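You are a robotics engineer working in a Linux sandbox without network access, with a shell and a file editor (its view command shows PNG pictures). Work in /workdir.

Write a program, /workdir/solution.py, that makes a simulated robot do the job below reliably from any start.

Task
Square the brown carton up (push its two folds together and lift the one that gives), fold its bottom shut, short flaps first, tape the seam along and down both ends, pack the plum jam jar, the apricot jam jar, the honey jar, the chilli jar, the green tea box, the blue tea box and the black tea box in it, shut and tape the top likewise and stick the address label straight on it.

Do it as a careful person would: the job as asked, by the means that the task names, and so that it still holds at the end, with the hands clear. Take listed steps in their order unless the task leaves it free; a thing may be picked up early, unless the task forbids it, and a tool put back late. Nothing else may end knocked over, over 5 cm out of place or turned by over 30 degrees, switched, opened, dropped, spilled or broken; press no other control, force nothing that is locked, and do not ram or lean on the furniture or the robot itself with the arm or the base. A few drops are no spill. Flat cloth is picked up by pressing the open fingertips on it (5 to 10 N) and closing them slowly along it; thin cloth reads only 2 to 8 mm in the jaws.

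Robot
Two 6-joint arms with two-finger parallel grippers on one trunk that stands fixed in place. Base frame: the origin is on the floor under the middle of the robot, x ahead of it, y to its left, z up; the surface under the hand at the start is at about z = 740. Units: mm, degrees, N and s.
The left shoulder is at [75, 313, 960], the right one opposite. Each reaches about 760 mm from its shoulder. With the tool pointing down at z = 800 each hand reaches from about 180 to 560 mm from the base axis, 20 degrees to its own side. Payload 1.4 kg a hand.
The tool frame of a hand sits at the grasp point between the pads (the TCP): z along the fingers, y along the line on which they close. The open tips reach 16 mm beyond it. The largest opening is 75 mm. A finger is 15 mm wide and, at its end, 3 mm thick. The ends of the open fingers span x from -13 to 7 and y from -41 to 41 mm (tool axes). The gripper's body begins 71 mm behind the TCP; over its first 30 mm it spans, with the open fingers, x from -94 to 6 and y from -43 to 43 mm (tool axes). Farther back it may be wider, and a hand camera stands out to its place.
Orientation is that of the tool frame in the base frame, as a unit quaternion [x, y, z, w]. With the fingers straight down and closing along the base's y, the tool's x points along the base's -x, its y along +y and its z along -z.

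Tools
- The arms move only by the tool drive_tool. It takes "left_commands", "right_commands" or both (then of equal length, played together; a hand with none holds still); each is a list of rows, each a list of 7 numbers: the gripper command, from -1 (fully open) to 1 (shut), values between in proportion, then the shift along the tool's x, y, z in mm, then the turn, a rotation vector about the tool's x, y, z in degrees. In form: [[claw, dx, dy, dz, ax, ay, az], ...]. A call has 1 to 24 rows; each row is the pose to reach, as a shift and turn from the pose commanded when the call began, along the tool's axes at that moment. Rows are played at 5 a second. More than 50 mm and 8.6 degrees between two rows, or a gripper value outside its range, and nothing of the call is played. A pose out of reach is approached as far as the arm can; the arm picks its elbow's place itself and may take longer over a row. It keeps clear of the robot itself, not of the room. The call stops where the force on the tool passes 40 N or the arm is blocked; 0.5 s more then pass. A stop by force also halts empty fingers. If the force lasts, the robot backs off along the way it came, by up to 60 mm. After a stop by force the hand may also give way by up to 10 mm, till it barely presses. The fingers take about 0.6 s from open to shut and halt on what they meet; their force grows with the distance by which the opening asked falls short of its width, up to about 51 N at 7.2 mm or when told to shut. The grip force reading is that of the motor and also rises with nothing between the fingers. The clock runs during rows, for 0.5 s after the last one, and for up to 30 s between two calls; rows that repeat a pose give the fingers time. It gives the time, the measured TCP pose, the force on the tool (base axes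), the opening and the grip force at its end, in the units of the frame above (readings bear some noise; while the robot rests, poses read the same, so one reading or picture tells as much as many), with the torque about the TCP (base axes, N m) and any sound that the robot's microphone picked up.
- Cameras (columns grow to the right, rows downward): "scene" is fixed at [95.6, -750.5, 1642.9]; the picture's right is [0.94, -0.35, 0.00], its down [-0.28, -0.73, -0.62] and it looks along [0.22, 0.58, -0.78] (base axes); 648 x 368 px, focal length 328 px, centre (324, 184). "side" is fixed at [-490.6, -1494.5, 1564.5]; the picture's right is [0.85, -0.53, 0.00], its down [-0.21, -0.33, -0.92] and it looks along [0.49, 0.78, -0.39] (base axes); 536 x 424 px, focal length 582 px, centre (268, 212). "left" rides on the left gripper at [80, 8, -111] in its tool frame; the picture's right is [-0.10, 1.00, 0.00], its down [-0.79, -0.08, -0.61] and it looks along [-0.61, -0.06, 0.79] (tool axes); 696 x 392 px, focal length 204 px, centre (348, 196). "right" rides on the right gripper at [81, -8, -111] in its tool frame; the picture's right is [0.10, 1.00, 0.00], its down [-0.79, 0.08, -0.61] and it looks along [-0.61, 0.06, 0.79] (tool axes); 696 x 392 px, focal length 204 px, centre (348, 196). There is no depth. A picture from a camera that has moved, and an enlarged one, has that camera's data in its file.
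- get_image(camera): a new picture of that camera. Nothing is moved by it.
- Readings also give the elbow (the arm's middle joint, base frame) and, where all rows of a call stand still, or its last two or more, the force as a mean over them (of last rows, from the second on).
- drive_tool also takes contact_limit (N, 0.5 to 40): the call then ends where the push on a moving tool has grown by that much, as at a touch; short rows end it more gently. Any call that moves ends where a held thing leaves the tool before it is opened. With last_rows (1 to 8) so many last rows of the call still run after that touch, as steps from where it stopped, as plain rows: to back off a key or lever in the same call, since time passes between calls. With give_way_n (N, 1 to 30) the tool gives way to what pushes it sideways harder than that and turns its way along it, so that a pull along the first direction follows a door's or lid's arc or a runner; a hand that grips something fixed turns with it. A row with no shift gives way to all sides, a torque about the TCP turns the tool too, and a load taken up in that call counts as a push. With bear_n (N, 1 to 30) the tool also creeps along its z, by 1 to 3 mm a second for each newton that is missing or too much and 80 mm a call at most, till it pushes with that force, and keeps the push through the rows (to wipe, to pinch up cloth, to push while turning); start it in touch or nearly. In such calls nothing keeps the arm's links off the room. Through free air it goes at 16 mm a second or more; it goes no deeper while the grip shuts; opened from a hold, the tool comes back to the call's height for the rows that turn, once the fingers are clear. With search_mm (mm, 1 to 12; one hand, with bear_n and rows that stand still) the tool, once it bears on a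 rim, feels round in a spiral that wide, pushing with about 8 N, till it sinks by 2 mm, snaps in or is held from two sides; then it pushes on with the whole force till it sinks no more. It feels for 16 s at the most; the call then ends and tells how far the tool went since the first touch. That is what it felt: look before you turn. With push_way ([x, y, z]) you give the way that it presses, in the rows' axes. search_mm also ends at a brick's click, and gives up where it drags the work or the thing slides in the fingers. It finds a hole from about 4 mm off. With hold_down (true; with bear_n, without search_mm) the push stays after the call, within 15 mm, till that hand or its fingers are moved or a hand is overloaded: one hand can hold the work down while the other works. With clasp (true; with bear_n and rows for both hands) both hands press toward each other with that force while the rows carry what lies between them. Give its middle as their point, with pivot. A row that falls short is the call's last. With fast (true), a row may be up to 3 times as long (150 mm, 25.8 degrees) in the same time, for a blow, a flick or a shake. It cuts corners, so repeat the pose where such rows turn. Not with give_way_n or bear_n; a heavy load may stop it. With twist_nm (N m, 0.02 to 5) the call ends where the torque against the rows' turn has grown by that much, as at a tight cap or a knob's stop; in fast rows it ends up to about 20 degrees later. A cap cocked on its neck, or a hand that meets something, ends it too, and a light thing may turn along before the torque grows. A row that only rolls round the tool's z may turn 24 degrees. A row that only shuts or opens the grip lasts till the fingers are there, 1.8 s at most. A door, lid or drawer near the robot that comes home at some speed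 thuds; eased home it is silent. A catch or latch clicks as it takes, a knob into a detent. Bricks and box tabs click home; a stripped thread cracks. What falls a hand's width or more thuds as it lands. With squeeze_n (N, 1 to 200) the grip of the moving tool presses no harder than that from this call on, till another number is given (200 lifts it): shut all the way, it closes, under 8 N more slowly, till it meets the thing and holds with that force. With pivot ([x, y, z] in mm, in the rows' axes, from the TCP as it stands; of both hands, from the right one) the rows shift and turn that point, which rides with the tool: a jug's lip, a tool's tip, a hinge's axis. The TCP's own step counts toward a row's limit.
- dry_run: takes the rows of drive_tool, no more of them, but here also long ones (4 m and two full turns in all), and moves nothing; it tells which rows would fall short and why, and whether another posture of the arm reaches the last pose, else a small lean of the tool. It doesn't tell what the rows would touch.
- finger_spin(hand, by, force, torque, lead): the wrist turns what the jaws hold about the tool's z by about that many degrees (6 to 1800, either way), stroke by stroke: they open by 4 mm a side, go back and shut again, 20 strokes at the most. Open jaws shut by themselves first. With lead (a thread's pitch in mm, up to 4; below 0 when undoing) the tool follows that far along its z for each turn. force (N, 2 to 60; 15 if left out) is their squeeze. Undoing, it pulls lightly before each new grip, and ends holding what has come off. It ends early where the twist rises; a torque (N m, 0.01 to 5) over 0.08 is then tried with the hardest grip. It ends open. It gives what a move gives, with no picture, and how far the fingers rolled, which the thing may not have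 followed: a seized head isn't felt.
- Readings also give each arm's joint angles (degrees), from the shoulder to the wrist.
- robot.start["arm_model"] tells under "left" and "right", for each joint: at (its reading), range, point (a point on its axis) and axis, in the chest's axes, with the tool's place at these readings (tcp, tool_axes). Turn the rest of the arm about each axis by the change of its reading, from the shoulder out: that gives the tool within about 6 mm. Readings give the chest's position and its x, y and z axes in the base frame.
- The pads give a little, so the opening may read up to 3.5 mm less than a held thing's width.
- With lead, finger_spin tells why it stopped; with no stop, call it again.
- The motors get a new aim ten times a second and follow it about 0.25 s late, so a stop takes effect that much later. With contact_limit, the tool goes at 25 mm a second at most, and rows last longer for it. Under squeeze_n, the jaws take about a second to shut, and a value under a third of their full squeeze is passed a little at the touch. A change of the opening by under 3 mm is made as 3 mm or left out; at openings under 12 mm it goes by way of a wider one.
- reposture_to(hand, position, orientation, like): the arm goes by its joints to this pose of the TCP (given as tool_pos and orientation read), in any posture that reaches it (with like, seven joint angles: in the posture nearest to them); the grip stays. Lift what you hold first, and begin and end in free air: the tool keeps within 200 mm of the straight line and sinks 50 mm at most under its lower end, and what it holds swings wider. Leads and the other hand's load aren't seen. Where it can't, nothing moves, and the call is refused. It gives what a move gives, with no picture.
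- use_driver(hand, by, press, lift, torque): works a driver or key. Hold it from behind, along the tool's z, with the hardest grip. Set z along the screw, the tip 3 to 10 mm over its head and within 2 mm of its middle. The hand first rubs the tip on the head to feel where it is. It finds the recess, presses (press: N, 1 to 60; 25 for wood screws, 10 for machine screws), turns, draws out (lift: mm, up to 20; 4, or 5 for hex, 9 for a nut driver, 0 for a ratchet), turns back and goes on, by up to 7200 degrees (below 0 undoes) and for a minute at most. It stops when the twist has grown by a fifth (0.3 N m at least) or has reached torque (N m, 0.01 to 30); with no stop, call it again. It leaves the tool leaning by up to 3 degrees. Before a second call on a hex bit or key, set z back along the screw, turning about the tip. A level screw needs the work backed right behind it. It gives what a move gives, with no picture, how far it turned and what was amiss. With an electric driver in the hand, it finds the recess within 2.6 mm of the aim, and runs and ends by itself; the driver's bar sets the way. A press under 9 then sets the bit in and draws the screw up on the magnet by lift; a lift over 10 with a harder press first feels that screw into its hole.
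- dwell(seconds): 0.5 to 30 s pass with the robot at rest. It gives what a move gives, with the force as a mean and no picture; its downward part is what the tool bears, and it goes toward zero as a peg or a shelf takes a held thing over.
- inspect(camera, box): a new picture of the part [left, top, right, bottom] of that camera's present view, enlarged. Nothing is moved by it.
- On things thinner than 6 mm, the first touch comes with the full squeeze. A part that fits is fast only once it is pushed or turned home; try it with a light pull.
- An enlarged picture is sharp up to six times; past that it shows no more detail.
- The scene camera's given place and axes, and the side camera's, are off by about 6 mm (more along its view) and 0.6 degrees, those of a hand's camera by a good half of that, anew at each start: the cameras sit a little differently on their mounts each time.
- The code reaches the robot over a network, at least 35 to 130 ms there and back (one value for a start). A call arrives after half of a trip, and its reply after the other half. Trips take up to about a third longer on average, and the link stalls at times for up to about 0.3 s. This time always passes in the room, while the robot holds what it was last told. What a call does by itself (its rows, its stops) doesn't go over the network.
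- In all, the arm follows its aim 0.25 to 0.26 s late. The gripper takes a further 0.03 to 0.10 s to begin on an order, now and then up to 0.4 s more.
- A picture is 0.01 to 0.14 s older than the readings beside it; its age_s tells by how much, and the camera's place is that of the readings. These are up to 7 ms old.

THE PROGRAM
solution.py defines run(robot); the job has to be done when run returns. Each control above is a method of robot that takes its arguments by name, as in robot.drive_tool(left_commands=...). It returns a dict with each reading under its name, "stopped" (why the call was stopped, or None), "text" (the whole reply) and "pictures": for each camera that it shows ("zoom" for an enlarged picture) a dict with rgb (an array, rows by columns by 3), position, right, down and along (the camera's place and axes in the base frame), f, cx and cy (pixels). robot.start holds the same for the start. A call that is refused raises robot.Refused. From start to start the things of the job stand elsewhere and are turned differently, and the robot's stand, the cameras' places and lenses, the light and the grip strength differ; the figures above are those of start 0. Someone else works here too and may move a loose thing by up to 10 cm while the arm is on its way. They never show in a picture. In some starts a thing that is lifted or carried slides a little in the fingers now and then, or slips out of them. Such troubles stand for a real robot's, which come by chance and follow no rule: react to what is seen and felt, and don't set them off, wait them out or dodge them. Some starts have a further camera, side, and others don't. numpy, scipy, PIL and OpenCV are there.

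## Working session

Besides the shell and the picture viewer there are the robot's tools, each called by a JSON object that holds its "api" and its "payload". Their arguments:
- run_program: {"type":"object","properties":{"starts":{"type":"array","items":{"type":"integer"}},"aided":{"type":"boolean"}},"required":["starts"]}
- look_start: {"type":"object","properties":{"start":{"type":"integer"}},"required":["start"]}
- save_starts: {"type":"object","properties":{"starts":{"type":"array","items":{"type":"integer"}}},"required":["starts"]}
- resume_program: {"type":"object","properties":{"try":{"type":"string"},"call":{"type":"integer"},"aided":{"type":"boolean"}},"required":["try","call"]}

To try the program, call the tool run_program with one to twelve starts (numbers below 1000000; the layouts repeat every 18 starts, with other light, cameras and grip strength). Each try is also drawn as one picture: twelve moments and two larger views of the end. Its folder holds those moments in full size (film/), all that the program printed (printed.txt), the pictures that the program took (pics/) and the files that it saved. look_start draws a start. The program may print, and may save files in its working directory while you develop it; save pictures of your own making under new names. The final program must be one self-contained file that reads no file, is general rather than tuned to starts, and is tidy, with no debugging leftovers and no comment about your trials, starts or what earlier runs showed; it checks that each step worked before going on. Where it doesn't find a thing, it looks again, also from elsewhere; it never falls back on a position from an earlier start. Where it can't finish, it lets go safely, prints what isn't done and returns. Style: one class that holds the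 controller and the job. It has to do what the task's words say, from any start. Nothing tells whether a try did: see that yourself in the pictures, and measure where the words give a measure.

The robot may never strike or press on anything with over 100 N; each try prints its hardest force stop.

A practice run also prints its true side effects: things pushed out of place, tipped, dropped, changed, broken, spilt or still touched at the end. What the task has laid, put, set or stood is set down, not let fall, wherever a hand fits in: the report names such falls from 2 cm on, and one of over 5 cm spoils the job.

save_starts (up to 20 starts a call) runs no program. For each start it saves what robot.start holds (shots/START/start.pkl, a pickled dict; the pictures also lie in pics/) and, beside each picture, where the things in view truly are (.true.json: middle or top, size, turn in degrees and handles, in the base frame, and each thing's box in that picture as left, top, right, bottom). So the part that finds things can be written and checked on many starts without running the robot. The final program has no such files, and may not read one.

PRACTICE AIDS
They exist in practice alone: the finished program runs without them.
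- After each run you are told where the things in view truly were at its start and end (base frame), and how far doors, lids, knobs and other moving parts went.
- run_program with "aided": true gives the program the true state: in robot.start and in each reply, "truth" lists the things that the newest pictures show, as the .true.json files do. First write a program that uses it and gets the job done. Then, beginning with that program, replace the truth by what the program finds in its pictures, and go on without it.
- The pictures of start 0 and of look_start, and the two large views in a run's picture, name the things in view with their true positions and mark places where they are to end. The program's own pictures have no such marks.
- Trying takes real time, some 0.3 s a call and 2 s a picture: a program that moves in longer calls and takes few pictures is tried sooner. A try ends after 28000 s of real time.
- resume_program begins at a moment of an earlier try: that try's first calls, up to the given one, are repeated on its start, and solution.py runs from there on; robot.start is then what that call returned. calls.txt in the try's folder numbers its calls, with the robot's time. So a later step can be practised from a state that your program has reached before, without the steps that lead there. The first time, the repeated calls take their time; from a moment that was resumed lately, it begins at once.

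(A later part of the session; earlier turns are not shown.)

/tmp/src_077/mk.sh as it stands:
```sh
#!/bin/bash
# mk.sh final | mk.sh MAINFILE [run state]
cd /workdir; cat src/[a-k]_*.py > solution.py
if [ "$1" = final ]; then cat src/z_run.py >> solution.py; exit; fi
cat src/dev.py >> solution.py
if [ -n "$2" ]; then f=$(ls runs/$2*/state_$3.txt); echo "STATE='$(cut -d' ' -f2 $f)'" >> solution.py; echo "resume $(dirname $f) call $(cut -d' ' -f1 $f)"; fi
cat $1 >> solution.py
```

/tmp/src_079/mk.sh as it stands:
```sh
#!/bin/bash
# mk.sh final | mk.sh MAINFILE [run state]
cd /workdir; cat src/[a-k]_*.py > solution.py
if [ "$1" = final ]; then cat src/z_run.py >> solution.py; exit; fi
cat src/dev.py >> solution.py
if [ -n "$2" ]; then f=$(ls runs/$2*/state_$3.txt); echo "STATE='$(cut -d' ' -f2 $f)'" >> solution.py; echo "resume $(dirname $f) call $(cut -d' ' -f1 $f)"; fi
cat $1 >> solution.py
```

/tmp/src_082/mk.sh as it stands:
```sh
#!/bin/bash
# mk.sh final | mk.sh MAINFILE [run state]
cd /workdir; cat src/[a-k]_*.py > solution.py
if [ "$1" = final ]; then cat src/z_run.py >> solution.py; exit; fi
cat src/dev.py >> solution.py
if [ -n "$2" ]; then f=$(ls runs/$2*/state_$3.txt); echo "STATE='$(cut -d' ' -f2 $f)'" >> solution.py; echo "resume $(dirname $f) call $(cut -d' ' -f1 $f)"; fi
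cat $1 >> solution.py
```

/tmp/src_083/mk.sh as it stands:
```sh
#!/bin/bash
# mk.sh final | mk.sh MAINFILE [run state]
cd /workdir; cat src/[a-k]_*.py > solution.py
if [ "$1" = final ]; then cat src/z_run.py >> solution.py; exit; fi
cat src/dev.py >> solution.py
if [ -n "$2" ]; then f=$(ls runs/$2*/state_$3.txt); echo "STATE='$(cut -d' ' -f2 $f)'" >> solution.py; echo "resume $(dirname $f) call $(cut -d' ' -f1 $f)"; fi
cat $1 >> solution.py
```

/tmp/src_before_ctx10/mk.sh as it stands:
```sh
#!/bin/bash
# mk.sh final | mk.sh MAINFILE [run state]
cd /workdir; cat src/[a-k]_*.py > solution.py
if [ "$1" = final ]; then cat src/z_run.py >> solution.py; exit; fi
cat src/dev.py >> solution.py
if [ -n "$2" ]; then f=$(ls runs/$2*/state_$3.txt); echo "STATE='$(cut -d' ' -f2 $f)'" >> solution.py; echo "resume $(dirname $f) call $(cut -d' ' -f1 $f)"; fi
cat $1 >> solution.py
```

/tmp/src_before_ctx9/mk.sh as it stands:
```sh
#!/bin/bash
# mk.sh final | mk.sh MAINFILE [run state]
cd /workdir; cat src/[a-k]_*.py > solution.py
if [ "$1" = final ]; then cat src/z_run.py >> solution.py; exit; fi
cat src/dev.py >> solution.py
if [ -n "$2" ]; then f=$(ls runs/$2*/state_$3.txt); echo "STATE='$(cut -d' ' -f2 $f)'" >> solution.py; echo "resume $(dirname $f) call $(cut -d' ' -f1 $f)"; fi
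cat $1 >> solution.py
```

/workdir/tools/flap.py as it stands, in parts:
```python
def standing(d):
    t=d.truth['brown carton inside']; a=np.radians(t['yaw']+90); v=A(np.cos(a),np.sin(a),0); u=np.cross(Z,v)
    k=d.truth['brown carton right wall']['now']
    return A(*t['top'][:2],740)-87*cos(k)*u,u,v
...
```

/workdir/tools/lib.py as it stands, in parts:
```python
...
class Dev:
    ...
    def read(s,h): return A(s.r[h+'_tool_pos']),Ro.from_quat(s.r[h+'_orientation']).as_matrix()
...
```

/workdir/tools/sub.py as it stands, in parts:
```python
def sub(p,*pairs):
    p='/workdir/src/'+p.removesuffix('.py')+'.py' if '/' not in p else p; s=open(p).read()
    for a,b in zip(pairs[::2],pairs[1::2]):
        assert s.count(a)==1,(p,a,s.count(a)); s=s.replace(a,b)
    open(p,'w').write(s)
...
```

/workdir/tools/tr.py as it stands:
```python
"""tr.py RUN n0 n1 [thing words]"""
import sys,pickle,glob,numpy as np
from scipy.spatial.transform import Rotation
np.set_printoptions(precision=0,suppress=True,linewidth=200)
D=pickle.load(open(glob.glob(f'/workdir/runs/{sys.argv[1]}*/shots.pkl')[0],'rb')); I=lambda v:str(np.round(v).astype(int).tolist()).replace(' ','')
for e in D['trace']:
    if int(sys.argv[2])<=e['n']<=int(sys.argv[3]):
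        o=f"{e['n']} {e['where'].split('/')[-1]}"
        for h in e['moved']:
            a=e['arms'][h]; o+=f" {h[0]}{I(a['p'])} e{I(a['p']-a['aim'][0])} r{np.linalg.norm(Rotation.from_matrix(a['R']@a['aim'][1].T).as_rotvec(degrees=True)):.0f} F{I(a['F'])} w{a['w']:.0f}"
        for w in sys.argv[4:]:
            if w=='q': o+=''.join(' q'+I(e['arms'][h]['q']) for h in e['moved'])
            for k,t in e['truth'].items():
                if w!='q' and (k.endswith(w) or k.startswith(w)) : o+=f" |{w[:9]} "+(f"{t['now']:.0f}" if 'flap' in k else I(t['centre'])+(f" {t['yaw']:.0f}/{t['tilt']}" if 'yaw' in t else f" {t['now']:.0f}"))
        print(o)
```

```bash
cd /workdir; python tools/tr.py 084_start101 150 225 "front bottom flap" "left bottom flap" "right bottom flap" "carton right wall" | grep -v -E "move:9|resume" | sed 's/ bott*//g; s/carton ri//' | cut -c1-200
```

```text
154 straighten:1636 l[386,69,1022] e[-3,5,-4] r2 F[2,-2,1] w49 r[411,-180,1026] e[-3,-2,-1] r1 F[0,0,0] w49 |front -0 |left 0 |right 0 | [434,-176,876] 96
155 settle:888 l[393,60,1028] e[4,-4,1] r1 F[0,1,-1] w49 r[417,-178,1026] e[3,0,0] r1 F[0,-1,-1] w49 |front -0 |left 0 |right 0 | [434,-176,876] 96
156 straighten:1637 l[403,69,995] e[0,2,0] r0 F[0,0,1] w49 r[427,-176,995] e[-1,0,0] r0 F[0,0,1] w49 |front -0 |left 0 |right 0 | [434,-176,876] 96
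157 jaws:895 l[404,68,995] e[1,1,0] r1 F[-1,0,2] w3 |front -0 |left 0 |right 0 | [434,-176,876] 96
158 jaws:895 l[404,68,995] e[1,1,0] r1 F[-1,0,3] w3 |front -0 |left 0 |right 0 | [434,-176,876] 96
159 jaws:895 r[429,-177,995] e[0,-1,0] r0 F[-1,-1,2] w3 |front -0 |left 0 |right -0 | [434,-176,876] 95
160 jaws:895 r[429,-177,995] e[0,-2,0] r0 F[0,0,4] w3 |front -0 |left 0 |right -0 | [434,-176,876] 95
161 straighten:1640 l[399,63,997] e[5,-2,2] r1 F[3,-2,4] w3 r[439,-179,997] e[3,-4,2] r1 F[-2,-1,-2] w3 |front -0 |left -0 |right -0 | [446,-180,878] 87
162 settle:888 l[395,65,996] e[1,0,1] r1 F[4,-1,3] w3 r[436,-176,997] e[0,-2,2] r1 F[0,-2,0] w3 |front -0 |left 0 |right -0 | [441,-177,878] 87
163 straighten:1643 l[393,65,996] e[-1,0,1] r1 F[-1,3,0] w3 r[437,-176,996] e[1,-1,1] r1 F[2,2,2] w3 |front -0 |left 0 |right -0 | [442,-175,876] 91
164 straighten:1644 l[393,66,994] e[-1,1,-1] r0 F[-2,1,-2] w29 r[436,-174,994] e[0,1,-1] r0 F[1,1,1] w30 |front -0 |left 0 |right -1 | [442,-174,876] 92
165 straighten:1645 l[374,55,1050] e[5,-4,0] r2 F[-2,2,-2] w29 r[416,-179,1056] e[5,1,6] r2 F[0,-1,0] w30 |front -0 |left 0 |right -1 | [442,-174,876] 92
174 crease_short_flaps:1717 l[386,117,996] e[1,1,-1] r0 F[3,0,2] w70 r[443,-216,1003] e[-2,0,0] r1 F[-4,0,-2] w70 |front -0 |left 0 |right -1 | [442,-174,876] 92
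175 crease_short_flaps:1719 l[395,35,974] e[-5,1,-3] r1 F[0,3,4] w70 r[430,-133,980] e[-1,4,-2] r1 F[3,-2,4] w70 |front -0 |left 47 |right 50 | [441,-174,876] 90
176 crease_short_flaps:1722 l[397,29,900] e[-4,4,-7] r1 F[0,-2,4] w70 r[427,-128,906] e[-1,-3,-3] r1 F[-1,3,6] w70 |left 132 |right 127 | [441,-174,876] 90
177 wait:901 |left 135 |right 127 | [441,-174,876] 90
178 crease_short_flaps:1724 l[402,34,978] e[3,-2,-1] r0 F[1,0,0] w70 r[434,-141,980] e[3,-3,-2] r1 F[-3,0,-1] w70 |front -0 |left 82 |right 77 | [441,-174,876] 90
179 crease_short_flaps:1725 l[398,68,1052] e[5,-2,3] r2 F[0,-1,0] w70 r[433,-139,1026] e[1,-2,3] r1 F[-4,0,-1] w70 |front -0 |left 82 |right 77 | [441,-174,876] 90
188 hold_short_flaps:1729 l[394,38,970] e[-4,2,-4] r2 F[0,0,1] w50 r[423,-75,988] e[-4,-3,-9] r2 F[4,2,0] w74 |front -0 |left 82 |right 77
189 hold_short_flaps:1730 l[394,28,916] e[-6,6,-15] r3 F[1,0,3] w50 |front -0 |left 115 |right 77
190 settle:888 r[428,-72,993] e[1,0,-4] r1 F[2,2,1] w74 |front -0 |left 115 |right 77
191 hold_short_flaps:1732 r[418,-57,931] e[-5,-8,-7] r2 F[0,0,2] w74 |front -0 |left 115 |right 96
192 hold_short_flaps:1736 l[391,87,1007] e[2,-1,0] r0 F[0,-1,-1] w50 r[417,-55,934] e[-6,-5,-7] r2 F[0,0,0] w74 |front -0 |left 90 |right 94 | [441,-172,876] 90
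193 pinch_flap:1744 l[297,90,1003] e[-4,2,-5] r1 F[2,0,0] w60 |front -0 |left 90 |right 94 | [441,-172,876] 90
194 settle:888 l[302,86,1011] e[1,-2,3] r1 F[1,1,0] w60 |front -0 |left 90 |right 94 | [441,-172,876] 90
195 pinch_flap:1745 l[307,32,987] e[-3,1,-4] r1 F[-1,1,-1] w60 |front -0 |left 90 |right 94 | [441,-172,876] 90
196 jaws:895 l[311,32,988] e[0,0,-3] r0 F[-3,3,-1] w3 |front 0 |left 90 |right 94 | [441,-172,876] 90
197 jaws:895 l[311,32,988] e[0,0,-3] r0 F[-3,2,0] w3 |front 0 |left 90 |right 94 | [441,-172,876] 90
198 pinch_flap:1748 l[354,39,972] e[1,0,-3] r1 F[-3,1,2] w3 |front 40 |left 88 |right 94
199 free_short_flaps:1739 r[432,-99,1010] e[1,-2,-4] r1 F[2,1,1] w0 |front 40 |left 86 |right 87 | [443,-172,876] 90
200 fold_near_bottom_flap:1784 l[316,-39,973] e[0,1,-1] r1 F[0,3,3] w3 r[466,-83,1017] e[-1,-1,3] r1 F[-4,-2,-2] w0 |front 41 |left 86 |right 87 | [529,-134,879] 90
201 fold_near_bottom_flap:1788 l[327,-25,946] e[1,1,-1] r1 F[0,-2,5] w3 |front 71 |left 89 |right 89 | [530,-132,879] 90
202 fold_near_bottom_flap:1789 r[441,-126,994] e[-4,-4,-1] r1 F[3,0,2] w75 |front 71 |left 89 |right 89 | [530,-132,879] 90
203 settle:888 r[448,-119,999] e[4,4,4] r2 F[-3,-2,-1] w75 |front 72 |left 89 |right 89 | [530,-132,879] 90
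204 fold_near_bottom_flap:1790 r[442,-121,959] e[-3,2,-6] r1 F[1,0,5] w75 |front 72 |left 89 |right 88 | [532,-131,876] 89
205 fold_near_bottom_flap:1791 l[327,-25,948] e[1,1,-1] r0 F[1,0,-3] w18 |front 72 |left 89 |right 88 | [532,-130,876] 89
206 fold_near_bottom_flap:1792 l[293,14,983] e[7,-2,15] r1 F[-1,-1,0] w18 |front 67 |left 89 |right 88 | [534,-123,876] 88
207 fold_bottom:1804 r[443,-115,942] e[-4,6,-4] r2 F[0,2,13] w74 |front 90 |left 90 |right 90 | [532,-124,876] 88
208 pinch_flap:1744 l[346,98,1010] e[0,-1,2] r1 F[1,-1,-2] w60 |front 90 |left 90 |right 90 | [532,-124,876] 88
209 settle:888 l[347,102,1008] e[1,2,0] r1 F[1,1,-1] w60 |front 90 |left 90 |right 90 | [532,-124,876] 88
210 pinch_flap:1745 l[392,68,984] e[-1,2,-7] r1 F[-1,2,0] w60 |front 90 |left 90 |right 90 | [532,-124,876] 88
211 jaws:895 l[394,70,987] e[2,4,-4] r1 F[-2,3,1] w3 |front 90 |left 90 |right 90 | [532,-126,876] 88
212 jaws:895 l[394,70,987] e[2,4,-4] r1 F[-2,2,1] w3 |front 90 |left 90 |right 90 | [532,-126,876] 88
213 pinch_flap:1748 l[370,36,970] e[3,5,-4] r2 F[3,-2,6] w3 |front 90 |left 90 |right 90 | [531,-126,876] 88
214 fold_bottom:1807 l[361,21,944] e[4,4,-3] r1 F[4,-1,5] w3 |front 90 |left 90 |right 90 | [531,-126,876] 88
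215 wait:901 |front 90 |left 90 |right 90 | [531,-125,876] 88
216 fold_bottom:1809 l[368,34,969] e[2,5,-3] r1 F[2,0,0] w3 |front 90 |left 90 |right 90 | [531,-125,876] 88
217 fold_bottom:1810 l[367,31,973] e[0,-1,-1] r0 F[-1,0,-2] w26 |front 90 |left 90 |right 90 | [531,-125,876] 88
218 fold_bottom:1811 l[315,53,990] e[1,-2,3] r1 F[1,-1,-1] w26 |front 90 |left 90 |right 90 | [531,-125,876] 88
219 fold_bottom:1813 l[388,3,1028] e[1,-1,-1] r1 F[-1,0,-2] w45 |front 90 |left 90 |right 90 | [531,-125,876] 88
220 shut_far_flap:1758 l[357,-14,932] e[-12,7,-13] r4 F[-2,2,21] w45 |front 90 |left 90 |right 90 | [531,-126,876] 88
221 shut_far_flap:1759 r[492,-215,1021] e[2,-1,5] r2 F[-3,-1,-2] w75 |front 90 |left 90 |right 90
```

```bash
cd /workdir; python - <<'E'
import sys; sys.path.insert(0,'tools')
from sub import sub
sub('g_carton','carton.x[4:6] = 82','carton.x[4:6] = 80')
E
src/mk.sh final; python -c "import ast;ast.parse(open('solution.py').read())"; python -m pyflakes solution.py 2>&1 | head; awk 'length>120' solution.py | wc -l; wc -l solution.py; cp solution.py /tmp/solution_085.py; rm -rf /tmp/src_085; cp -r src /tmp/src_085; tail -5 solution.py
```

```text
python3.13: No module named pyflakes
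0
2194 solution.py
        yield "labelling", self.label_carton, both


def run(robot):
    Packer(robot).run()
```

{"api": "run_program", "payload": {"starts": [108,109,110,111,112,113,114,115,116,117,118,119]}}

```text
start 108: the program ran to its end; ended at 1530 s after 727 calls; force stops 0; side effects: none; picture: runs/085_start108/film.png
truly, at the start (base frame, mm): brown carton middle [340.0, -42.0, 742.0], turned -74.0 degrees; plum jam jar middle [339.0, 149.0, 771.0], turned -44.0 degrees; brown carton inside top [297.0, -54.0, 828.0], turned -74.0 degrees; apricot jam jar middle [302.0, 310.0, 771.0], turned 149.0 degrees; honey jar middle [528.0, 222.0, 771.0], turned 53.0 degrees; chilli jar middle [422.0, 285.0, 771.0], turned -80.0 degrees; green tea box middle [441.0, 155.0, 774.0], turned -108.0 degrees; blue tea box middle [619.0, 256.0, 774.0], turned 93.0 degrees; black tea box middle [574.0, 5.0, 774.0], turned -152.0 degrees; address label middle [339.0, -589.0, 815.0], turned -91.0 degrees; brown carton left bottom flap middle [244.0, -33.0, 749.0], turned to 0.0 degrees (shut 90.0, open 0.0); brown carton front bottom flap middle [249.0, -68.0, 742.0], turned to 0.0 degrees (shut 90.0, open 0.0); brown carton left wall middle [330.0, -8.0, 749.0], turned to 2.0 degrees (shut 90.0, open 0.0); brown carton left top flap middle [417.0, 16.0, 749.0], turned to 0.0 degrees (shut 90.0, open 0.0); brown carton front top flap middle [430.0, -17.0, 742.0], turned to 0.0 degrees (shut 90.0, open 0.0); brown carton back bottom flap middle [296.0, -231.0, 752.0], turned to 0.0 degrees (shut 90.0, open 0.0)
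truly, at the end (base frame, mm): brown carton middle [320.0, -54.0, 792.0], turned 92.0 degrees; plum jam jar middle [408.0, 31.0, 778.0], turned -94.0 degrees; brown carton inside top [406.0, -50.0, 748.0], turned 92.0 degrees; apricot jam jar middle [460.0, -111.0, 778.0], turned 44.0 degrees; honey jar middle [453.0, 1.0, 778.0], turned 132.0 degrees; chilli jar middle [366.0, -115.0, 778.0], turned 34.0 degrees; green tea box middle [459.0, -56.0, 777.0], turned 2.0 degrees; blue tea box middle [365.0, -10.0, 781.0], turned -179.0 degrees; black tea box middle [367.0, -61.0, 777.0], turned -179.0 degrees; address label middle [364.0, -54.0, 845.0], turned 4.0 degrees; brown carton left top flap middle [409.0, -127.0, 839.0], turned to 89.9 degrees (shut 90.0, open 0.0); brown carton left wall middle [412.0, -171.0, 792.0], turned to 89.2 degrees (shut 90.0, open 0.0); red tape gun middle [446.0, -395.0, 769.0], turned 6.0 degrees; brown carton front top flap middle [363.0, -52.0, 843.0], turned to 90.1 degrees (shut 90.0, open 0.0); brown carton right wall middle [401.0, 73.0, 792.0], turned to 89.2 degrees (shut 90.0, open 0.0); brown carton left bottom flap middle [409.0, -127.0, 745.0], turned to 89.7 degrees (shut 90.0, open 0.0)
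truly, parts that move: brown carton left bottom flap turns from 90 (shut) to 0 (open) degrees: 0 at the start, -0.6 to 134.3 on the way, 89.7 at the end; brown carton front bottom flap turns from 90 (shut) to 0 (open) degrees: 0 at the start, 0 to 90.3 on the way, 90 at the end; brown carton left wall turns from 90 (shut) to 0 (open) degrees: 2 at the start, 2 to 135 on the way, 89.2 at the end; brown carton left top flap turns from 90 (shut) to 0 (open) degrees: 0 at the start, -0.5 to 109.8 on the way, 89.9 at the end; brown carton front top flap turns from 90 (shut) to 0 (open) degrees: 0 at the start, 0 to 90.3 on the way, 90.1 at the end; brown carton back bottom flap turns from 90 (shut) to 0 (open) degrees: 0 at the start, 0 to 90.3 on the way, 90 at the end; brown carton right bottom flap turns from 90 (shut) to 0 (open) degrees: -0 at the start, -0.5 to 127.3 on the way, 89.7 at the end; brown carton back wall turns from 90 (shut) to 0 (open) degrees: 178 at the start, 45 to 178 on the way, 90.8 at the end
The carton is packed, taped and labelled.

start 109: the program ran to its end; ended at 1469 s after 686 calls; force stops 0; side effects: none; picture: runs/085_start109/film.png
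truly, at the start (base frame, mm): brown carton middle [363.0, 170.0, 742.0], turned -90.0 degrees; plum jam jar middle [213.0, 329.0, 771.0], turned -35.0 degrees; brown carton inside top [318.0, 170.0, 828.0], turned -90.0 degrees; apricot jam jar middle [521.0, 484.0, 771.0], turned 170.0 degrees; honey jar middle [236.0, 524.0, 771.0], turned -123.0 degrees; chilli jar middle [415.0, 521.0, 771.0], turned 153.0 degrees; green tea box middle [472.0, 347.0, 774.0], turned -115.0 degrees; blue tea box middle [248.0, 419.0, 774.0], turned 156.0 degrees; black tea box middle [352.0, 324.0, 774.0], turned 82.0 degrees; address label middle [413.0, -355.0, 815.0], turned -90.0 degrees; brown carton back bottom flap middle [269.0, 0.0, 752.0], turned to 0.0 degrees (shut 90.0, open 0.0); brown carton right bottom flap middle [273.0, -35.0, 745.0], turned to -0.0 degrees (shut 90.0, open 0.0); brown carton back wall middle [363.0, 0.0, 752.0], turned to 178.0 degrees (shut 90.0, open 0.0); brown carton front bottom flap middle [269.0, 170.0, 742.0], turned to 0.0 degrees (shut 90.0, open 0.0); brown carton right wall middle [363.0, -35.0, 745.0], turned to 2.0 degrees (shut 90.0, open 0.0); brown carton left bottom flap middle [273.0, 205.0, 749.0], turned to 0.0 degrees (shut 90.0, open 0.0)
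truly, at the end (base frame, mm): brown carton middle [327.0, 10.0, 792.0], turned 92.0 degrees; plum jam jar middle [410.0, 110.0, 778.0], turned -91.0 degrees; brown carton inside top [413.0, 13.0, 748.0], turned 92.0 degrees; apricot jam jar middle [461.0, 72.0, 778.0], turned -141.0 degrees; honey jar middle [364.0, -42.0, 778.0], turned 127.0 degrees; chilli jar middle [466.0, -40.0, 778.0], turned -167.0 degrees; green tea box middle [363.0, 12.0, 777.0], turned -178.0 degrees; blue tea box middle [466.0, 17.0, 777.0], turned 2.0 degrees; black tea box middle [372.0, 62.0, 781.0], turned -178.0 degrees; address label middle [372.0, 20.0, 845.0], turned 2.0 degrees; label feeder middle [439.0, -355.0, 777.0], turned -90.0 degrees; red tape gun middle [376.0, -214.0, 769.0], turned -3.0 degrees; brown carton right top flap middle [411.0, 93.0, 839.0], turned to 89.8 degrees (shut 90.0, open 0.0); brown carton right wall middle [409.0, 136.0, 792.0], turned to 88.9 degrees (shut 90.0, open 0.0); brown carton left wall middle [418.0, -107.0, 792.0], turned to 88.9 degrees (shut 90.0, open 0.0); brown carton left top flap middle [415.0, -64.0, 839.0], turned to 89.8 degrees (shut 90.0, open 0.0)
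truly, parts that move: brown carton back bottom flap turns from 90 (shut) to 0 (open) degrees: 0 at the start, 0 to 90.3 on the way, 90 at the end; brown carton right bottom flap turns from 90 (shut) to 0 (open) degrees: -0 at the start, -0 to 127.3 on the way, 89.7 at the end; brown carton back wall turns from 90 (shut) to 0 (open) degrees: 178 at the start, 45 to 178 on the way, 91.1 at the end; brown carton front bottom flap turns from 90 (shut) to 0 (open) degrees: 0 at the start, 0 to 90.3 on the way, 90 at the end; brown carton right wall turns from 90 (shut) to 0 (open) degrees: 2 at the start, 2 to 135 on the way, 88.9 at the end; brown carton left bottom flap turns from 90 (shut) to 0 (open) degrees: 0 at the start, 0 to 133.3 on the way, 89.7 at the end; brown carton left wall turns from 90 (shut) to 0 (open) degrees: 2 at the start, 2 to 135 on the way, 88.9 at the end; brown carton left top flap turns from 90 (shut) to 0 (open) degrees: 0 at the start, 0 to 109.4 on the way, 89.8 at the end
The carton is packed, taped and labelled.

start 110: the program ran to its end; ended at 1657 s after 805 calls; force stops 0; side effects: none; picture: runs/085_start110/film.png
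truly, at the start (base frame, mm): brown carton middle [463.0, 120.0, 742.0], turned -90.0 degrees; plum jam jar middle [420.0, 466.0, 771.0], turned -136.0 degrees; brown carton inside top [418.0, 120.0, 828.0], turned -90.0 degrees; apricot jam jar middle [299.0, 348.0, 771.0], turned 68.0 degrees; honey jar middle [637.0, 310.0, 771.0], turned -25.0 degrees; chilli jar middle [461.0, 327.0, 771.0], turned 172.0 degrees; green tea box middle [546.0, 477.0, 774.0], turned -180.0 degrees; blue tea box middle [309.0, 432.0, 774.0], turned -3.0 degrees; black tea box middle [541.0, 305.0, 774.0], turned 89.0 degrees; address label middle [513.0, -405.0, 815.0], turned -90.0 degrees; brown carton back bottom flap middle [369.0, -50.0, 752.0], turned to 0.0 degrees (shut 90.0, open 0.0); brown carton right bottom flap middle [373.0, -85.0, 745.0], turned to -0.0 degrees (shut 90.0, open 0.0); brown carton front bottom flap middle [369.0, 120.0, 742.0], turned to 0.0 degrees (shut 90.0, open 0.0); brown carton left bottom flap middle [373.0, 155.0, 749.0], turned to 0.0 degrees (shut 90.0, open 0.0); brown carton back wall middle [463.0, -50.0, 752.0], turned to 178.0 degrees (shut 90.0, open 0.0); brown carton right wall middle [463.0, -85.0, 745.0], turned to 2.0 degrees (shut 90.0, open 0.0)
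truly, at the end (base frame, mm): brown carton middle [330.0, -40.0, 792.0], turned 91.0 degrees; plum jam jar middle [463.0, 18.0, 778.0], turned 32.0 degrees; brown carton inside top [416.0, -39.0, 748.0], turned 91.0 degrees; apricot jam jar middle [470.0, -95.0, 778.0], turned -32.0 degrees; honey jar middle [417.0, 54.0, 778.0], turned 40.0 degrees; chilli jar middle [372.0, -96.0, 778.0], turned -18.0 degrees; green tea box middle [372.0, 16.0, 781.0], turned 180.0 degrees; blue tea box middle [468.0, -37.0, 777.0], turned 180.0 degrees; black tea box middle [371.0, -39.0, 777.0], turned 180.0 degrees; address label middle [376.0, -41.0, 845.0], turned 1.0 degrees; brown carton left top flap middle [417.0, -115.0, 839.0], turned to 89.8 degrees (shut 90.0, open 0.0); brown carton left wall middle [418.0, -159.0, 792.0], turned to 88.5 degrees (shut 90.0, open 0.0); red tape gun middle [472.0, -262.0, 769.0], turned 0.0 degrees; brown carton front top flap middle [373.0, -40.0, 843.0], turned to 90.1 degrees (shut 90.0, open 0.0); brown carton right wall middle [414.0, 85.0, 792.0], turned to 88.5 degrees (shut 90.0, open 0.0); brown carton right top flap middle [416.0, 42.0, 839.0], turned to 89.8 degrees (shut 90.0, open 0.0)
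truly, parts that move: brown carton back bottom flap turns from 90 (shut) to 0 (open) degrees: 0 at the start, 0 to 90.3 on the way, 90 at the end; brown carton right bottom flap turns from 90 (shut) to 0 (open) degrees: -0 at the start, -0.5 to 127.1 on the way, 89.7 at the end; brown carton front bottom flap turns from 90 (shut) to 0 (open) degrees: 0 at the start, -0.2 to 90.3 on the way, 90 at the end; brown carton left bottom flap turns from 90 (shut) to 0 (open) degrees: 0 at the start, -0.6 to 135.7 on the way, 89.7 at the end; brown carton back wall turns from 90 (shut) to 0 (open) degrees: 178 at the start, 45 to 178 on the way, 91.5 at the end; brown carton right wall turns from 90 (shut) to 0 (open) degrees: 2 at the start, 2 to 135 on the way, 88.5 at the end; brown carton left wall turns from 90 (shut) to 0 (open) degrees: 2 at the start, 2 to 135 on the way, 88.5 at the end; brown carton back top flap turns from 90 (shut) to 0 (open) degrees: 0 at the start, -0.7 to 90.3 on the way, 90 at the end
Trying again: stopped in row 9 (left hand): the held thing left the tool; the commanded pose is now the measured one.
Trying again: stopped in row 1 (left hand): the held thing left the tool; the commanded pose is now the measured one.
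Trying again: stopped in row 7 (left hand): the held thing left the tool; the commanded pose is now the measured one.
The carton is packed, taped and labelled.

start 111: the program ran to its end; ended at 1458 s after 710 calls; force stops 0; side effects: none; picture: runs/085_start111/film.png
truly, at the start (base frame, mm): brown carton middle [433.0, 60.0, 742.0], turned -69.0 degrees; plum jam jar middle [577.0, 293.0, 771.0], turned -9.0 degrees; brown carton inside top [391.0, 44.0, 828.0], turned -69.0 degrees; apricot jam jar middle [367.0, 268.0, 771.0], turned -163.0 degrees; honey jar middle [648.0, 29.0, 771.0], turned -112.0 degrees; chilli jar middle [445.0, 300.0, 771.0], turned 47.0 degrees; green tea box middle [702.0, 288.0, 774.0], turned 160.0 degrees; blue tea box middle [409.0, 435.0, 774.0], turned -131.0 degrees; black tea box middle [600.0, 420.0, 774.0], turned -43.0 degrees; address label middle [502.0, -470.0, 815.0], turned -82.0 degrees; brown carton front bottom flap middle [346.0, 26.0, 742.0], turned to 0.0 degrees (shut 90.0, open 0.0); brown carton left bottom flap middle [336.0, 60.0, 749.0], turned to 0.0 degrees (shut 90.0, open 0.0); brown carton back bottom flap middle [408.0, -132.0, 752.0], turned to 0.0 degrees (shut 90.0, open 0.0); brown carton right bottom flap middle [424.0, -163.0, 745.0], turned to -0.0 degrees (shut 90.0, open 0.0); brown carton left wall middle [420.0, 93.0, 749.0], turned to 2.0 degrees (shut 90.0, open 0.0); brown carton back wall middle [495.0, -98.0, 752.0], turned to 178.0 degrees (shut 90.0, open 0.0)
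truly, at the end (base frame, mm): brown carton middle [326.0, -56.0, 792.0], turned 90.0 degrees; plum jam jar middle [464.0, 5.0, 778.0], turned 58.0 degrees; brown carton inside top [413.0, -56.0, 748.0], turned 90.0 degrees; apricot jam jar middle [457.0, -107.0, 778.0], turned -97.0 degrees; honey jar middle [360.0, -110.0, 778.0], turned 72.0 degrees; chilli jar middle [421.0, 41.0, 778.0], turned 51.0 degrees; green tea box middle [384.0, 1.0, 781.0], turned 0.0 degrees; blue tea box middle [460.0, -58.0, 777.0], turned -1.0 degrees; black tea box middle [364.0, -57.0, 777.0], turned -1.0 degrees; address label middle [375.0, -46.0, 845.0], turned 0.0 degrees; brown carton left top flap middle [412.0, -132.0, 839.0], turned to 89.9 degrees (shut 90.0, open 0.0); brown carton left wall middle [413.0, -175.0, 792.0], turned to 88.5 degrees (shut 90.0, open 0.0); brown carton front top flap middle [369.0, -56.0, 843.0], turned to 90.1 degrees (shut 90.0, open 0.0); red tape gun middle [494.0, -276.0, 769.0], turned -10.0 degrees; brown carton left bottom flap middle [412.0, -132.0, 745.0], turned to 89.7 degrees (shut 90.0, open 0.0); brown carton right wall middle [412.0, 69.0, 792.0], turned to 88.5 degrees (shut 90.0, open 0.0)
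truly, parts that move: brown carton front bottom flap turns from 90 (shut) to 0 (open) degrees: 0 at the start, 0 to 90.3 on the way, 90 at the end; brown carton left bottom flap turns from 90 (shut) to 0 (open) degrees: 0 at the start, 0 to 133.9 on the way, 89.7 at the end; brown carton back bottom flap turns from 90 (shut) to 0 (open) degrees: 0 at the start, 0 to 90.3 on the way, 90 at the end; brown carton right bottom flap turns from 90 (shut) to 0 (open) degrees: -0 at the start, -0 to 128 on the way, 89.7 at the end; brown carton left wall turns from 90 (shut) to 0 (open) degrees: 2 at the start, 2 to 135 on the way, 88.5 at the end; brown carton back wall turns from 90 (shut) to 0 (open) degrees: 178 at the start, 82.9 to 178 on the way, 91.5 at the end; brown carton back top flap turns from 90 (shut) to 0 (open) degrees: 0 at the start, -0.5 to 90.3 on the way, 90 at the end; brown carton front top flap turns from 90 (shut) to 0 (open) degrees: 0 at the start, 0 to 90.3 on the way, 90.1 at the end
The carton is packed, taped and labelled.

start 112: the program ran to its end; ended at 1537 s after 736 calls; force stops 0; side effects: none; picture: runs/085_start112/film.png
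truly, at the start (base frame, mm): brown carton middle [352.0, 57.0, 742.0], turned -67.0 degrees; plum jam jar middle [350.0, 286.0, 771.0], turned -109.0 degrees; brown carton inside top [311.0, 40.0, 828.0], turned -67.0 degrees; apricot jam jar middle [279.0, 425.0, 771.0], turned -159.0 degrees; honey jar middle [551.0, 308.0, 771.0], turned 141.0 degrees; chilli jar middle [605.0, 229.0, 771.0], turned -18.0 degrees; green tea box middle [582.0, 391.0, 774.0], turned -6.0 degrees; blue tea box middle [441.0, 355.0, 774.0], turned -159.0 degrees; black tea box middle [454.0, 469.0, 774.0], turned -180.0 degrees; address label middle [575.0, -469.0, 815.0], turned -109.0 degrees; brown carton front bottom flap middle [266.0, 21.0, 742.0], turned to 0.0 degrees (shut 90.0, open 0.0); brown carton left bottom flap middle [256.0, 55.0, 749.0], turned to 0.0 degrees (shut 90.0, open 0.0); brown carton left wall middle [339.0, 90.0, 749.0], turned to 2.0 degrees (shut 90.0, open 0.0); brown carton back bottom flap middle [331.0, -135.0, 752.0], turned to 0.0 degrees (shut 90.0, open 0.0); brown carton back wall middle [418.0, -99.0, 752.0], turned to 178.0 degrees (shut 90.0, open 0.0); brown carton right bottom flap middle [348.0, -166.0, 745.0], turned to -0.0 degrees (shut 90.0, open 0.0)
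truly, at the end (base frame, mm): brown carton middle [331.0, -58.0, 792.0], turned 93.0 degrees; plum jam jar middle [372.0, -116.0, 778.0], turned 93.0 degrees; brown carton inside top [417.0, -54.0, 748.0], turned 93.0 degrees; apricot jam jar middle [467.0, -108.0, 778.0], turned 103.0 degrees; honey jar middle [418.0, 31.0, 778.0], turned 163.0 degrees; chilli jar middle [459.0, 6.0, 778.0], turned -16.0 degrees; green tea box middle [376.0, -6.0, 781.0], turned -177.0 degrees; blue tea box middle [462.0, -53.0, 777.0], turned 4.0 degrees; black tea box middle [380.0, -60.0, 777.0], turned 4.0 degrees; address label middle [374.0, -55.0, 845.0], turned 3.0 degrees; brown carton left top flap middle [420.0, -130.0, 839.0], turned to 89.9 degrees (shut 90.0, open 0.0); red tape gun middle [428.0, -288.0, 769.0], turned 4.0 degrees; brown carton left wall middle [423.0, -173.0, 792.0], turned to 88.2 degrees (shut 90.0, open 0.0); brown carton front top flap middle [374.0, -56.0, 843.0], turned to 90.2 degrees (shut 90.0, open 0.0); brown carton right wall middle [411.0, 71.0, 792.0], turned to 88.2 degrees (shut 90.0, open 0.0); brown carton left bottom flap middle [420.0, -130.0, 745.0], turned to 89.7 degrees (shut 90.0, open 0.0)
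truly, parts that move: brown carton front bottom flap turns from 90 (shut) to 0 (open) degrees: 0 at the start, 0 to 90.3 on the way, 90 at the end; brown carton left bottom flap turns from 90 (shut) to 0 (open) degrees: 0 at the start, -0.3 to 133.3 on the way, 89.7 at the end; brown carton left wall turns from 90 (shut) to 0 (open) degrees: 2 at the start, 2 to 135 on the way, 88.2 at the end; brown carton back bottom flap turns from 90 (shut) to 0 (open) degrees: 0 at the start, -0.2 to 90.3 on the way, 90 at the end; brown carton back wall turns from 90 (shut) to 0 (open) degrees: 178 at the start, 45 to 178 on the way, 91.8 at the end; brown carton right bottom flap turns from 90 (shut) to 0 (open) degrees: -0 at the start, -0 to 128.3 on the way, 89.7 at the end; brown carton left top flap turns from 90 (shut) to 0 (open) degrees: 0 at the start, 0 to 109.4 on the way, 89.9 at the end; brown carton back top flap turns from 90 (shut) to 0 (open) degrees: 0 at the start, -3.4 to 90.3 on the way, 90 at the end
The carton is packed, taped and labelled.

start 113: the program ran to its end; ended at 1984 s after 945 calls; force stops 4, the hardest at 43 N; side effects: none; picture: runs/085_start113/film.png
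truly, at the start (base frame, mm): brown carton middle [422.0, 103.0, 742.0], turned -85.0 degrees; plum jam jar middle [363.0, 280.0, 771.0], turned -54.0 degrees; brown carton inside top [378.0, 100.0, 828.0], turned -85.0 degrees; apricot jam jar middle [374.0, 532.0, 771.0], turned -110.0 degrees; honey jar middle [360.0, 376.0, 771.0], turned 129.0 degrees; chilli jar middle [446.0, 463.0, 771.0], turned 93.0 degrees; green tea box middle [550.0, 292.0, 774.0], turned -44.0 degrees; blue tea box middle [444.0, 362.0, 774.0], turned 90.0 degrees; black tea box middle [555.0, 452.0, 774.0], turned -94.0 degrees; address label middle [466.0, -423.0, 815.0], turned -110.0 degrees; brown carton front bottom flap middle [329.0, 95.0, 742.0], turned to 0.0 degrees (shut 90.0, open 0.0); brown carton left bottom flap middle [330.0, 131.0, 749.0], turned to 0.0 degrees (shut 90.0, open 0.0); brown carton back bottom flap middle [343.0, -74.0, 752.0], turned to 0.0 degrees (shut 90.0, open 0.0); brown carton right bottom flap middle [350.0, -108.0, 745.0], turned to -0.0 degrees (shut 90.0, open 0.0); brown carton left wall middle [419.0, 138.0, 749.0], turned to 2.0 degrees (shut 90.0, open 0.0); brown carton back wall middle [437.0, -66.0, 752.0], turned to 178.0 degrees (shut 90.0, open 0.0)
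truly, at the end (base frame, mm): brown carton middle [370.0, -170.0, 792.0], turned 155.0 degrees; plum jam jar middle [433.0, -163.0, 778.0], turned -71.0 degrees; brown carton inside top [407.0, -92.0, 748.0], turned 155.0 degrees; apricot jam jar middle [370.0, -29.0, 778.0], turned -158.0 degrees; honey jar middle [475.0, -72.0, 778.0], turned -112.0 degrees; chilli jar middle [326.0, -56.0, 778.0], turned 154.0 degrees; green tea box middle [333.0, -119.0, 781.0], turned -114.0 degrees; blue tea box middle [427.0, -48.0, 777.0], turned 67.0 degrees; black tea box middle [387.0, -136.0, 777.0], turned 65.0 degrees; address label middle [466.0, -423.0, 815.0], turned -110.0 degrees; brown carton front top flap middle [364.0, -181.0, 884.0], turned to -16.9 degrees (shut 90.0, open 0.0); red tape gun middle [326.0, -367.0, 769.0], turned 57.0 degrees; brown carton right top flap middle [331.0, -55.0, 859.0], turned to 63.3 degrees (shut 90.0, open 0.0); brown carton left top flap middle [480.0, -127.0, 857.0], turned to 65.4 degrees (shut 90.0, open 0.0); label feeder middle [490.0, -432.0, 777.0], turned -110.0 degrees; brown carton front bottom flap middle [388.0, -131.0, 742.0], turned to 90.0 degrees (shut 90.0, open 0.0)
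truly, parts that move: brown carton front bottom flap turns from 90 (shut) to 0 (open) degrees: 0 at the start, 0 to 90.3 on the way, 90 at the end; brown carton left bottom flap turns from 90 (shut) to 0 (open) degrees: 0 at the start, 0 to 136.6 on the way, 89.7 at the end; brown carton back bottom flap turns from 90 (shut) to 0 (open) degrees: 0 at the start, 0 to 90.3 on the way, 90 at the end; brown carton right bottom flap turns from 90 (shut) to 0 (open) degrees: -0 at the start, -0.1 to 127 on the way, 89.7 at the end; brown carton left wall turns from 90 (shut) to 0 (open) degrees: 2 at the start, 2 to 135 on the way, 89 at the end; brown carton back wall turns from 90 (shut) to 0 (open) degrees: 178 at the start, 45 to 178 on the way, 91 at the end; brown carton back top flap turns from 90 (shut) to 0 (open) degrees: 0 at the start, -1.6 to 3.5 on the way, 1.5 at the end; brown carton left top flap turns from 90 (shut) to 0 (open) degrees: 0 at the start, 0 to 109.4 on the way, 65.4 at the end
Trying again: the tape doesn't take on the wall.
Trying again: the tape doesn't take on the wall.
Trying again: the tape doesn't take on the wall.
Trying again: the tape doesn't take on the wall.
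Trying again: the tape doesn't take on the wall.
Trying again: stopped in row 24 (left hand): the force on the tool passed its limit at 41 N (the readings are from after the stop); the commanded pose is now the measured one.
Trying again: stopped in row 24 (left hand): the force on the tool passed its limit at 40 N (the readings are from after the stop); the commanded pose is now the measured one.
Trying again: stopped in row 24 (left hand): the force on the tool passed its limit at 43 N (the readings are from after the stop); the commanded pose is now the measured one.
Stopped: stopped in row 24 (left hand): the force on the tool passed its limit at 40 N (the readings are from after the stop); the commanded pose is now the measured one. Not done: shutting and taping the top, turning it for the label, putting the tape gun back, labelling.

start 114: the program ran to its end; ended at 864 s after 390 calls; force stops 2, the hardest at 40 N; side effects: none; picture: runs/085_start114/film.png
truly, at the start (base frame, mm): brown carton middle [402.0, -50.0, 742.0], turned -75.0 degrees; plum jam jar middle [447.0, 350.0, 771.0], turned -53.0 degrees; brown carton inside top [359.0, -62.0, 828.0], turned -75.0 degrees; apricot jam jar middle [338.0, 151.0, 771.0], turned -28.0 degrees; honey jar middle [434.0, 145.0, 771.0], turned 171.0 degrees; chilli jar middle [620.0, 211.0, 771.0], turned 113.0 degrees; green tea box middle [277.0, 284.0, 774.0], turned -137.0 degrees; blue tea box middle [560.0, 71.0, 774.0], turned 40.0 degrees; black tea box middle [411.0, 245.0, 774.0], turned 14.0 degrees; address label middle [400.0, -599.0, 815.0], turned -92.0 degrees; brown carton left bottom flap middle [306.0, -40.0, 749.0], turned to 0.0 degrees (shut 90.0,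 open 0.0); brown carton front bottom flap middle [311.0, -75.0, 742.0], turned to 0.0 degrees (shut 90.0, open 0.0); brown carton left wall middle [393.0, -16.0, 749.0], turned to 2.0 degrees (shut 90.0, open 0.0); brown carton back bottom flap middle [355.0, -239.0, 752.0], turned to 0.0 degrees (shut 90.0, open 0.0); brown carton left top flap middle [480.0, 7.0, 749.0], turned to 0.0 degrees (shut 90.0, open 0.0); brown carton back wall middle [446.0, -214.0, 752.0], turned to 178.0 degrees (shut 90.0, open 0.0)
truly, at the end (base frame, mm): brown carton middle [437.0, 47.0, 742.0], turned -95.0 degrees; plum jam jar middle [447.0, 350.0, 771.0], turned -53.0 degrees; brown carton inside top [393.0, 51.0, 828.0], turned -95.0 degrees; apricot jam jar middle [334.0, 364.0, 771.0], turned -34.0 degrees; honey jar middle [534.0, 179.0, 771.0], turned -116.0 degrees; chilli jar middle [620.0, 211.0, 771.0], turned 113.0 degrees; green tea box middle [277.0, 284.0, 774.0], turned -137.0 degrees; blue tea box middle [519.0, 287.0, 774.0], turned 60.0 degrees; black tea box middle [417.0, 264.0, 774.0], turned 4.0 degrees; address label middle [400.0, -599.0, 815.0], turned -92.0 degrees; brown carton right bottom flap middle [330.0, -150.0, 745.0], turned to -0.0 degrees (shut 90.0, open 0.0); brown carton back bottom flap middle [329.0, -114.0, 751.0], turned to 0.2 degrees (shut 90.0, open 0.0); brown carton back wall middle [422.0, -122.0, 752.0], turned to 178.0 degrees (shut 90.0, open 0.0); brown carton left bottom flap middle [350.0, 90.0, 749.0], turned to 0.1 degrees (shut 90.0, open 0.0); brown carton right top flap middle [509.0, -165.0, 745.0], turned to 0.1 degrees (shut 90.0, open 0.0); yellow t-shirt middle [418.0, 593.0, 777.0], its own corners (two of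 the hem, then the upper outer ends) [[423.0, 514.0, 746.0], [415.0, 586.0, 746.0], [517.0, 642.0, 746.0], [341.0, 538.0, 746.0]], the middle of its top edge [441.0, 677.0, 750.0], 21% lying open
truly, parts that move: brown carton left bottom flap turns from 90 (shut) to 0 (open) degrees: 0 at the start, 0 to 0.1 on the way, 0.1 at the end; brown carton front bottom flap turns from 90 (shut) to 0 (open) degrees: 0 at the start, 0 to 0 on the way, 0 at the end; brown carton left wall turns from 90 (shut) to 0 (open) degrees: 2 at the start, 2 to 2.1 on the way, 2 at the end; brown carton back bottom flap turns from 90 (shut) to 0 (open) degrees: 0 at the start, 0 to 0.2 on the way, 0.2 at the end; brown carton left top flap turns from 90 (shut) to 0 (open) degrees: 0 at the start, 0 to 0 on the way, 0 at the end; brown carton back wall turns from 90 (shut) to 0 (open) degrees: 178 at the start, 178 to 178 on the way, 178 at the end; brown carton right bottom flap turns from 90 (shut) to 0 (open) degrees: -0 at the start, -0 to -0 on the way, -0 at the end; brown carton right top flap turns from 90 (shut) to 0 (open) degrees: -0 at the start, -0 to 0.2 on the way, 0.1 at the end
Trying again: the carton doesn't open.
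Trying again: the carton is not to be seen.
Trying again: the carton is not to be seen.
Trying again: stopped in row 6 (right hand): the force on the tool passed its limit at 40 N (the readings are from after the stop); the commanded pose is now the measured one.
Stopped: stopped in row 6 (right hand): the force on the tool passed its limit at 40 N (the readings are from after the stop); the commanded pose is now the measured one. Not done: squaring the carton up, standing it bottom up, shutting and taping the bottom, turning it upright, sliding it to the goods, packing, shutting and taping the top, turning it for the label, putting the tape gun back, labelling.

start 115: the program ran to its end; ended at 1760 s after 814 calls; force stops 0; side effects: none; picture: runs/085_start115/film.png
truly, at the start (base frame, mm): brown carton middle [406.0, 73.0, 742.0], turned -84.0 degrees; plum jam jar middle [402.0, 344.0, 771.0], turned 80.0 degrees; brown carton inside top [361.0, 69.0, 828.0], turned -84.0 degrees; apricot jam jar middle [382.0, 265.0, 771.0], turned 22.0 degrees; honey jar middle [503.0, 375.0, 771.0], turned 83.0 degrees; chilli jar middle [545.0, 247.0, 771.0], turned 113.0 degrees; green tea box middle [468.0, 256.0, 774.0], turned 6.0 degrees; blue tea box middle [669.0, 217.0, 774.0], turned -124.0 degrees; black tea box middle [648.0, 313.0, 774.0], turned 52.0 degrees; address label middle [443.0, -494.0, 815.0], turned -55.0 degrees; brown carton front bottom flap middle [312.0, 64.0, 742.0], turned to 0.0 degrees (shut 90.0, open 0.0); brown carton left bottom flap middle [313.0, 100.0, 749.0], turned to 0.0 degrees (shut 90.0, open 0.0); brown carton back bottom flap middle [329.0, -105.0, 752.0], turned to 0.0 degrees (shut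 90.0, open 0.0); brown carton right bottom flap middle [336.0, -139.0, 745.0], turned to -0.0 degrees (shut 90.0, open 0.0); brown carton left wall middle [402.0, 108.0, 749.0], turned to 2.0 degrees (shut 90.0, open 0.0); brown carton back wall middle [422.0, -96.0, 752.0], turned to 178.0 degrees (shut 90.0, open 0.0)
truly, at the end (base frame, mm): brown carton middle [328.0, -53.0, 792.0], turned 91.0 degrees; plum jam jar middle [467.0, -104.0, 778.0], turned 3.0 degrees; brown carton inside top [415.0, -52.0, 748.0], turned 91.0 degrees; apricot jam jar middle [418.0, 40.0, 778.0], turned -41.0 degrees; honey jar middle [375.0, -106.0, 778.0], turned -34.0 degrees; chilli jar middle [460.0, 7.0, 778.0], turned 53.0 degrees; green tea box middle [468.0, -48.0, 777.0], turned -179.0 degrees; blue tea box middle [364.0, -1.0, 781.0], turned -179.0 degrees; black tea box middle [369.0, -53.0, 777.0], turned 1.0 degrees; address label middle [374.0, -51.0, 845.0], turned 1.0 degrees; brown carton left top flap middle [416.0, -129.0, 839.0], turned to 89.8 degrees (shut 90.0, open 0.0); brown carton left wall middle [417.0, -172.0, 792.0], turned to 89.3 degrees (shut 90.0, open 0.0); red tape gun middle [470.0, -311.0, 769.0], turned -3.0 degrees; brown carton front top flap middle [371.0, -52.0, 843.0], turned to 90.1 degrees (shut 90.0, open 0.0); label feeder middle [464.0, -479.0, 777.0], turned -55.0 degrees; brown carton left bottom flap middle [416.0, -129.0, 745.0], turned to 89.7 degrees (shut 90.0, open 0.0)
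truly, parts that move: brown carton front bottom flap turns from 90 (shut) to 0 (open) degrees: 0 at the start, -0.4 to 90.3 on the way, 90 at the end; brown carton left bottom flap turns from 90 (shut) to 0 (open) degrees: 0 at the start, 0 to 132.7 on the way, 89.7 at the end; brown carton back bottom flap turns from 90 (shut) to 0 (open) degrees: 0 at the start, -0.2 to 90.3 on the way, 90 at the end; brown carton right bottom flap turns from 90 (shut) to 0 (open) degrees: -0 at the start, -0 to 128 on the way, 89.7 at the end; brown carton left wall turns from 90 (shut) to 0 (open) degrees: 2 at the start, 2 to 135 on the way, 89.3 at the end; brown carton back wall turns from 90 (shut) to 0 (open) degrees: 178 at the start, 45 to 178 on the way, 90.7 at the end; brown carton left top flap turns from 90 (shut) to 0 (open) degrees: 0 at the start, 0 to 109.4 on the way, 89.8 at the end; brown carton right wall turns from 90 (shut) to 0 (open) degrees: 2 at the start, 2 to 135 on the way, 89.3 at the end
Trying again: the carton doesn't stay square.
Trying again: right hand out of reach, approached as far as the arm can: row 22 (row 22: joint 4 at its end (1 is at the shoulder); short by 6.0 mm and 0.0 degrees).
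Trying again: right hand out of reach, approached as far as the arm can: row 22 (row 22: joint 4 at its end (1 is at the shoulder); short by 14.0 mm and 0.0 degrees).
Trying again: right hand out of reach, approached as far as the arm can: row 22 (row 22: the arm can't take that pose from this posture; short by 13.0 mm and 0.0 degrees).
Trying again: right hand out of reach, approached as far as the arm can: row 22 (row 22: the arm is stretched; short by 9.0 mm and 0.0 degrees).
Trying again: right hand out of reach, approached as far as the arm can: row 22 (row 22: the arm is stretched; short by 7.0 mm and 0.0 degrees).
Trying again: stopped in row 24 (right hand): the arm was blocked; the commanded pose is now the measured one.
The carton is packed, taped and labelled.

start 116: the program ran to its end; ended at 1564 s after 758 calls; force stops 1, the hardest at 40 N; side effects: none; picture: runs/085_start116/film.png
truly, at the start (base frame, mm): brown carton middle [460.0, 5.0, 742.0], turned -79.0 degrees; plum jam jar middle [401.0, 357.0, 771.0], turned -159.0 degrees; brown carton inside top [417.0, -3.0, 828.0], turned -79.0 degrees; apricot jam jar middle [406.0, 225.0, 771.0], turned -8.0 degrees; honey jar middle [493.0, 258.0, 771.0], turned 65.0 degrees; chilli jar middle [735.0, 208.0, 771.0], turned 67.0 degrees; green tea box middle [530.0, 402.0, 774.0], turned -26.0 degrees; blue tea box middle [565.0, 302.0, 774.0], turned -83.0 degrees; black tea box middle [633.0, 184.0, 774.0], turned -123.0 degrees; address label middle [558.0, -545.0, 815.0], turned -124.0 degrees; brown carton left bottom flap middle [365.0, 23.0, 749.0], turned to 0.0 degrees (shut 90.0, open 0.0); brown carton front bottom flap middle [368.0, -12.0, 742.0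], turned to 0.0 degrees (shut 90.0, open 0.0); brown carton back bottom flap middle [399.0, -179.0, 752.0], turned to 0.0 degrees (shut 90.0, open 0.0); brown carton left wall middle [454.0, 40.0, 749.0], turned to 2.0 degrees (shut 90.0, open 0.0); brown carton right bottom flap middle [410.0, -213.0, 745.0], turned to -0.0 degrees (shut 90.0, open 0.0); brown carton back wall middle [492.0, -162.0, 752.0], turned to 178.0 degrees (shut 90.0, open 0.0)
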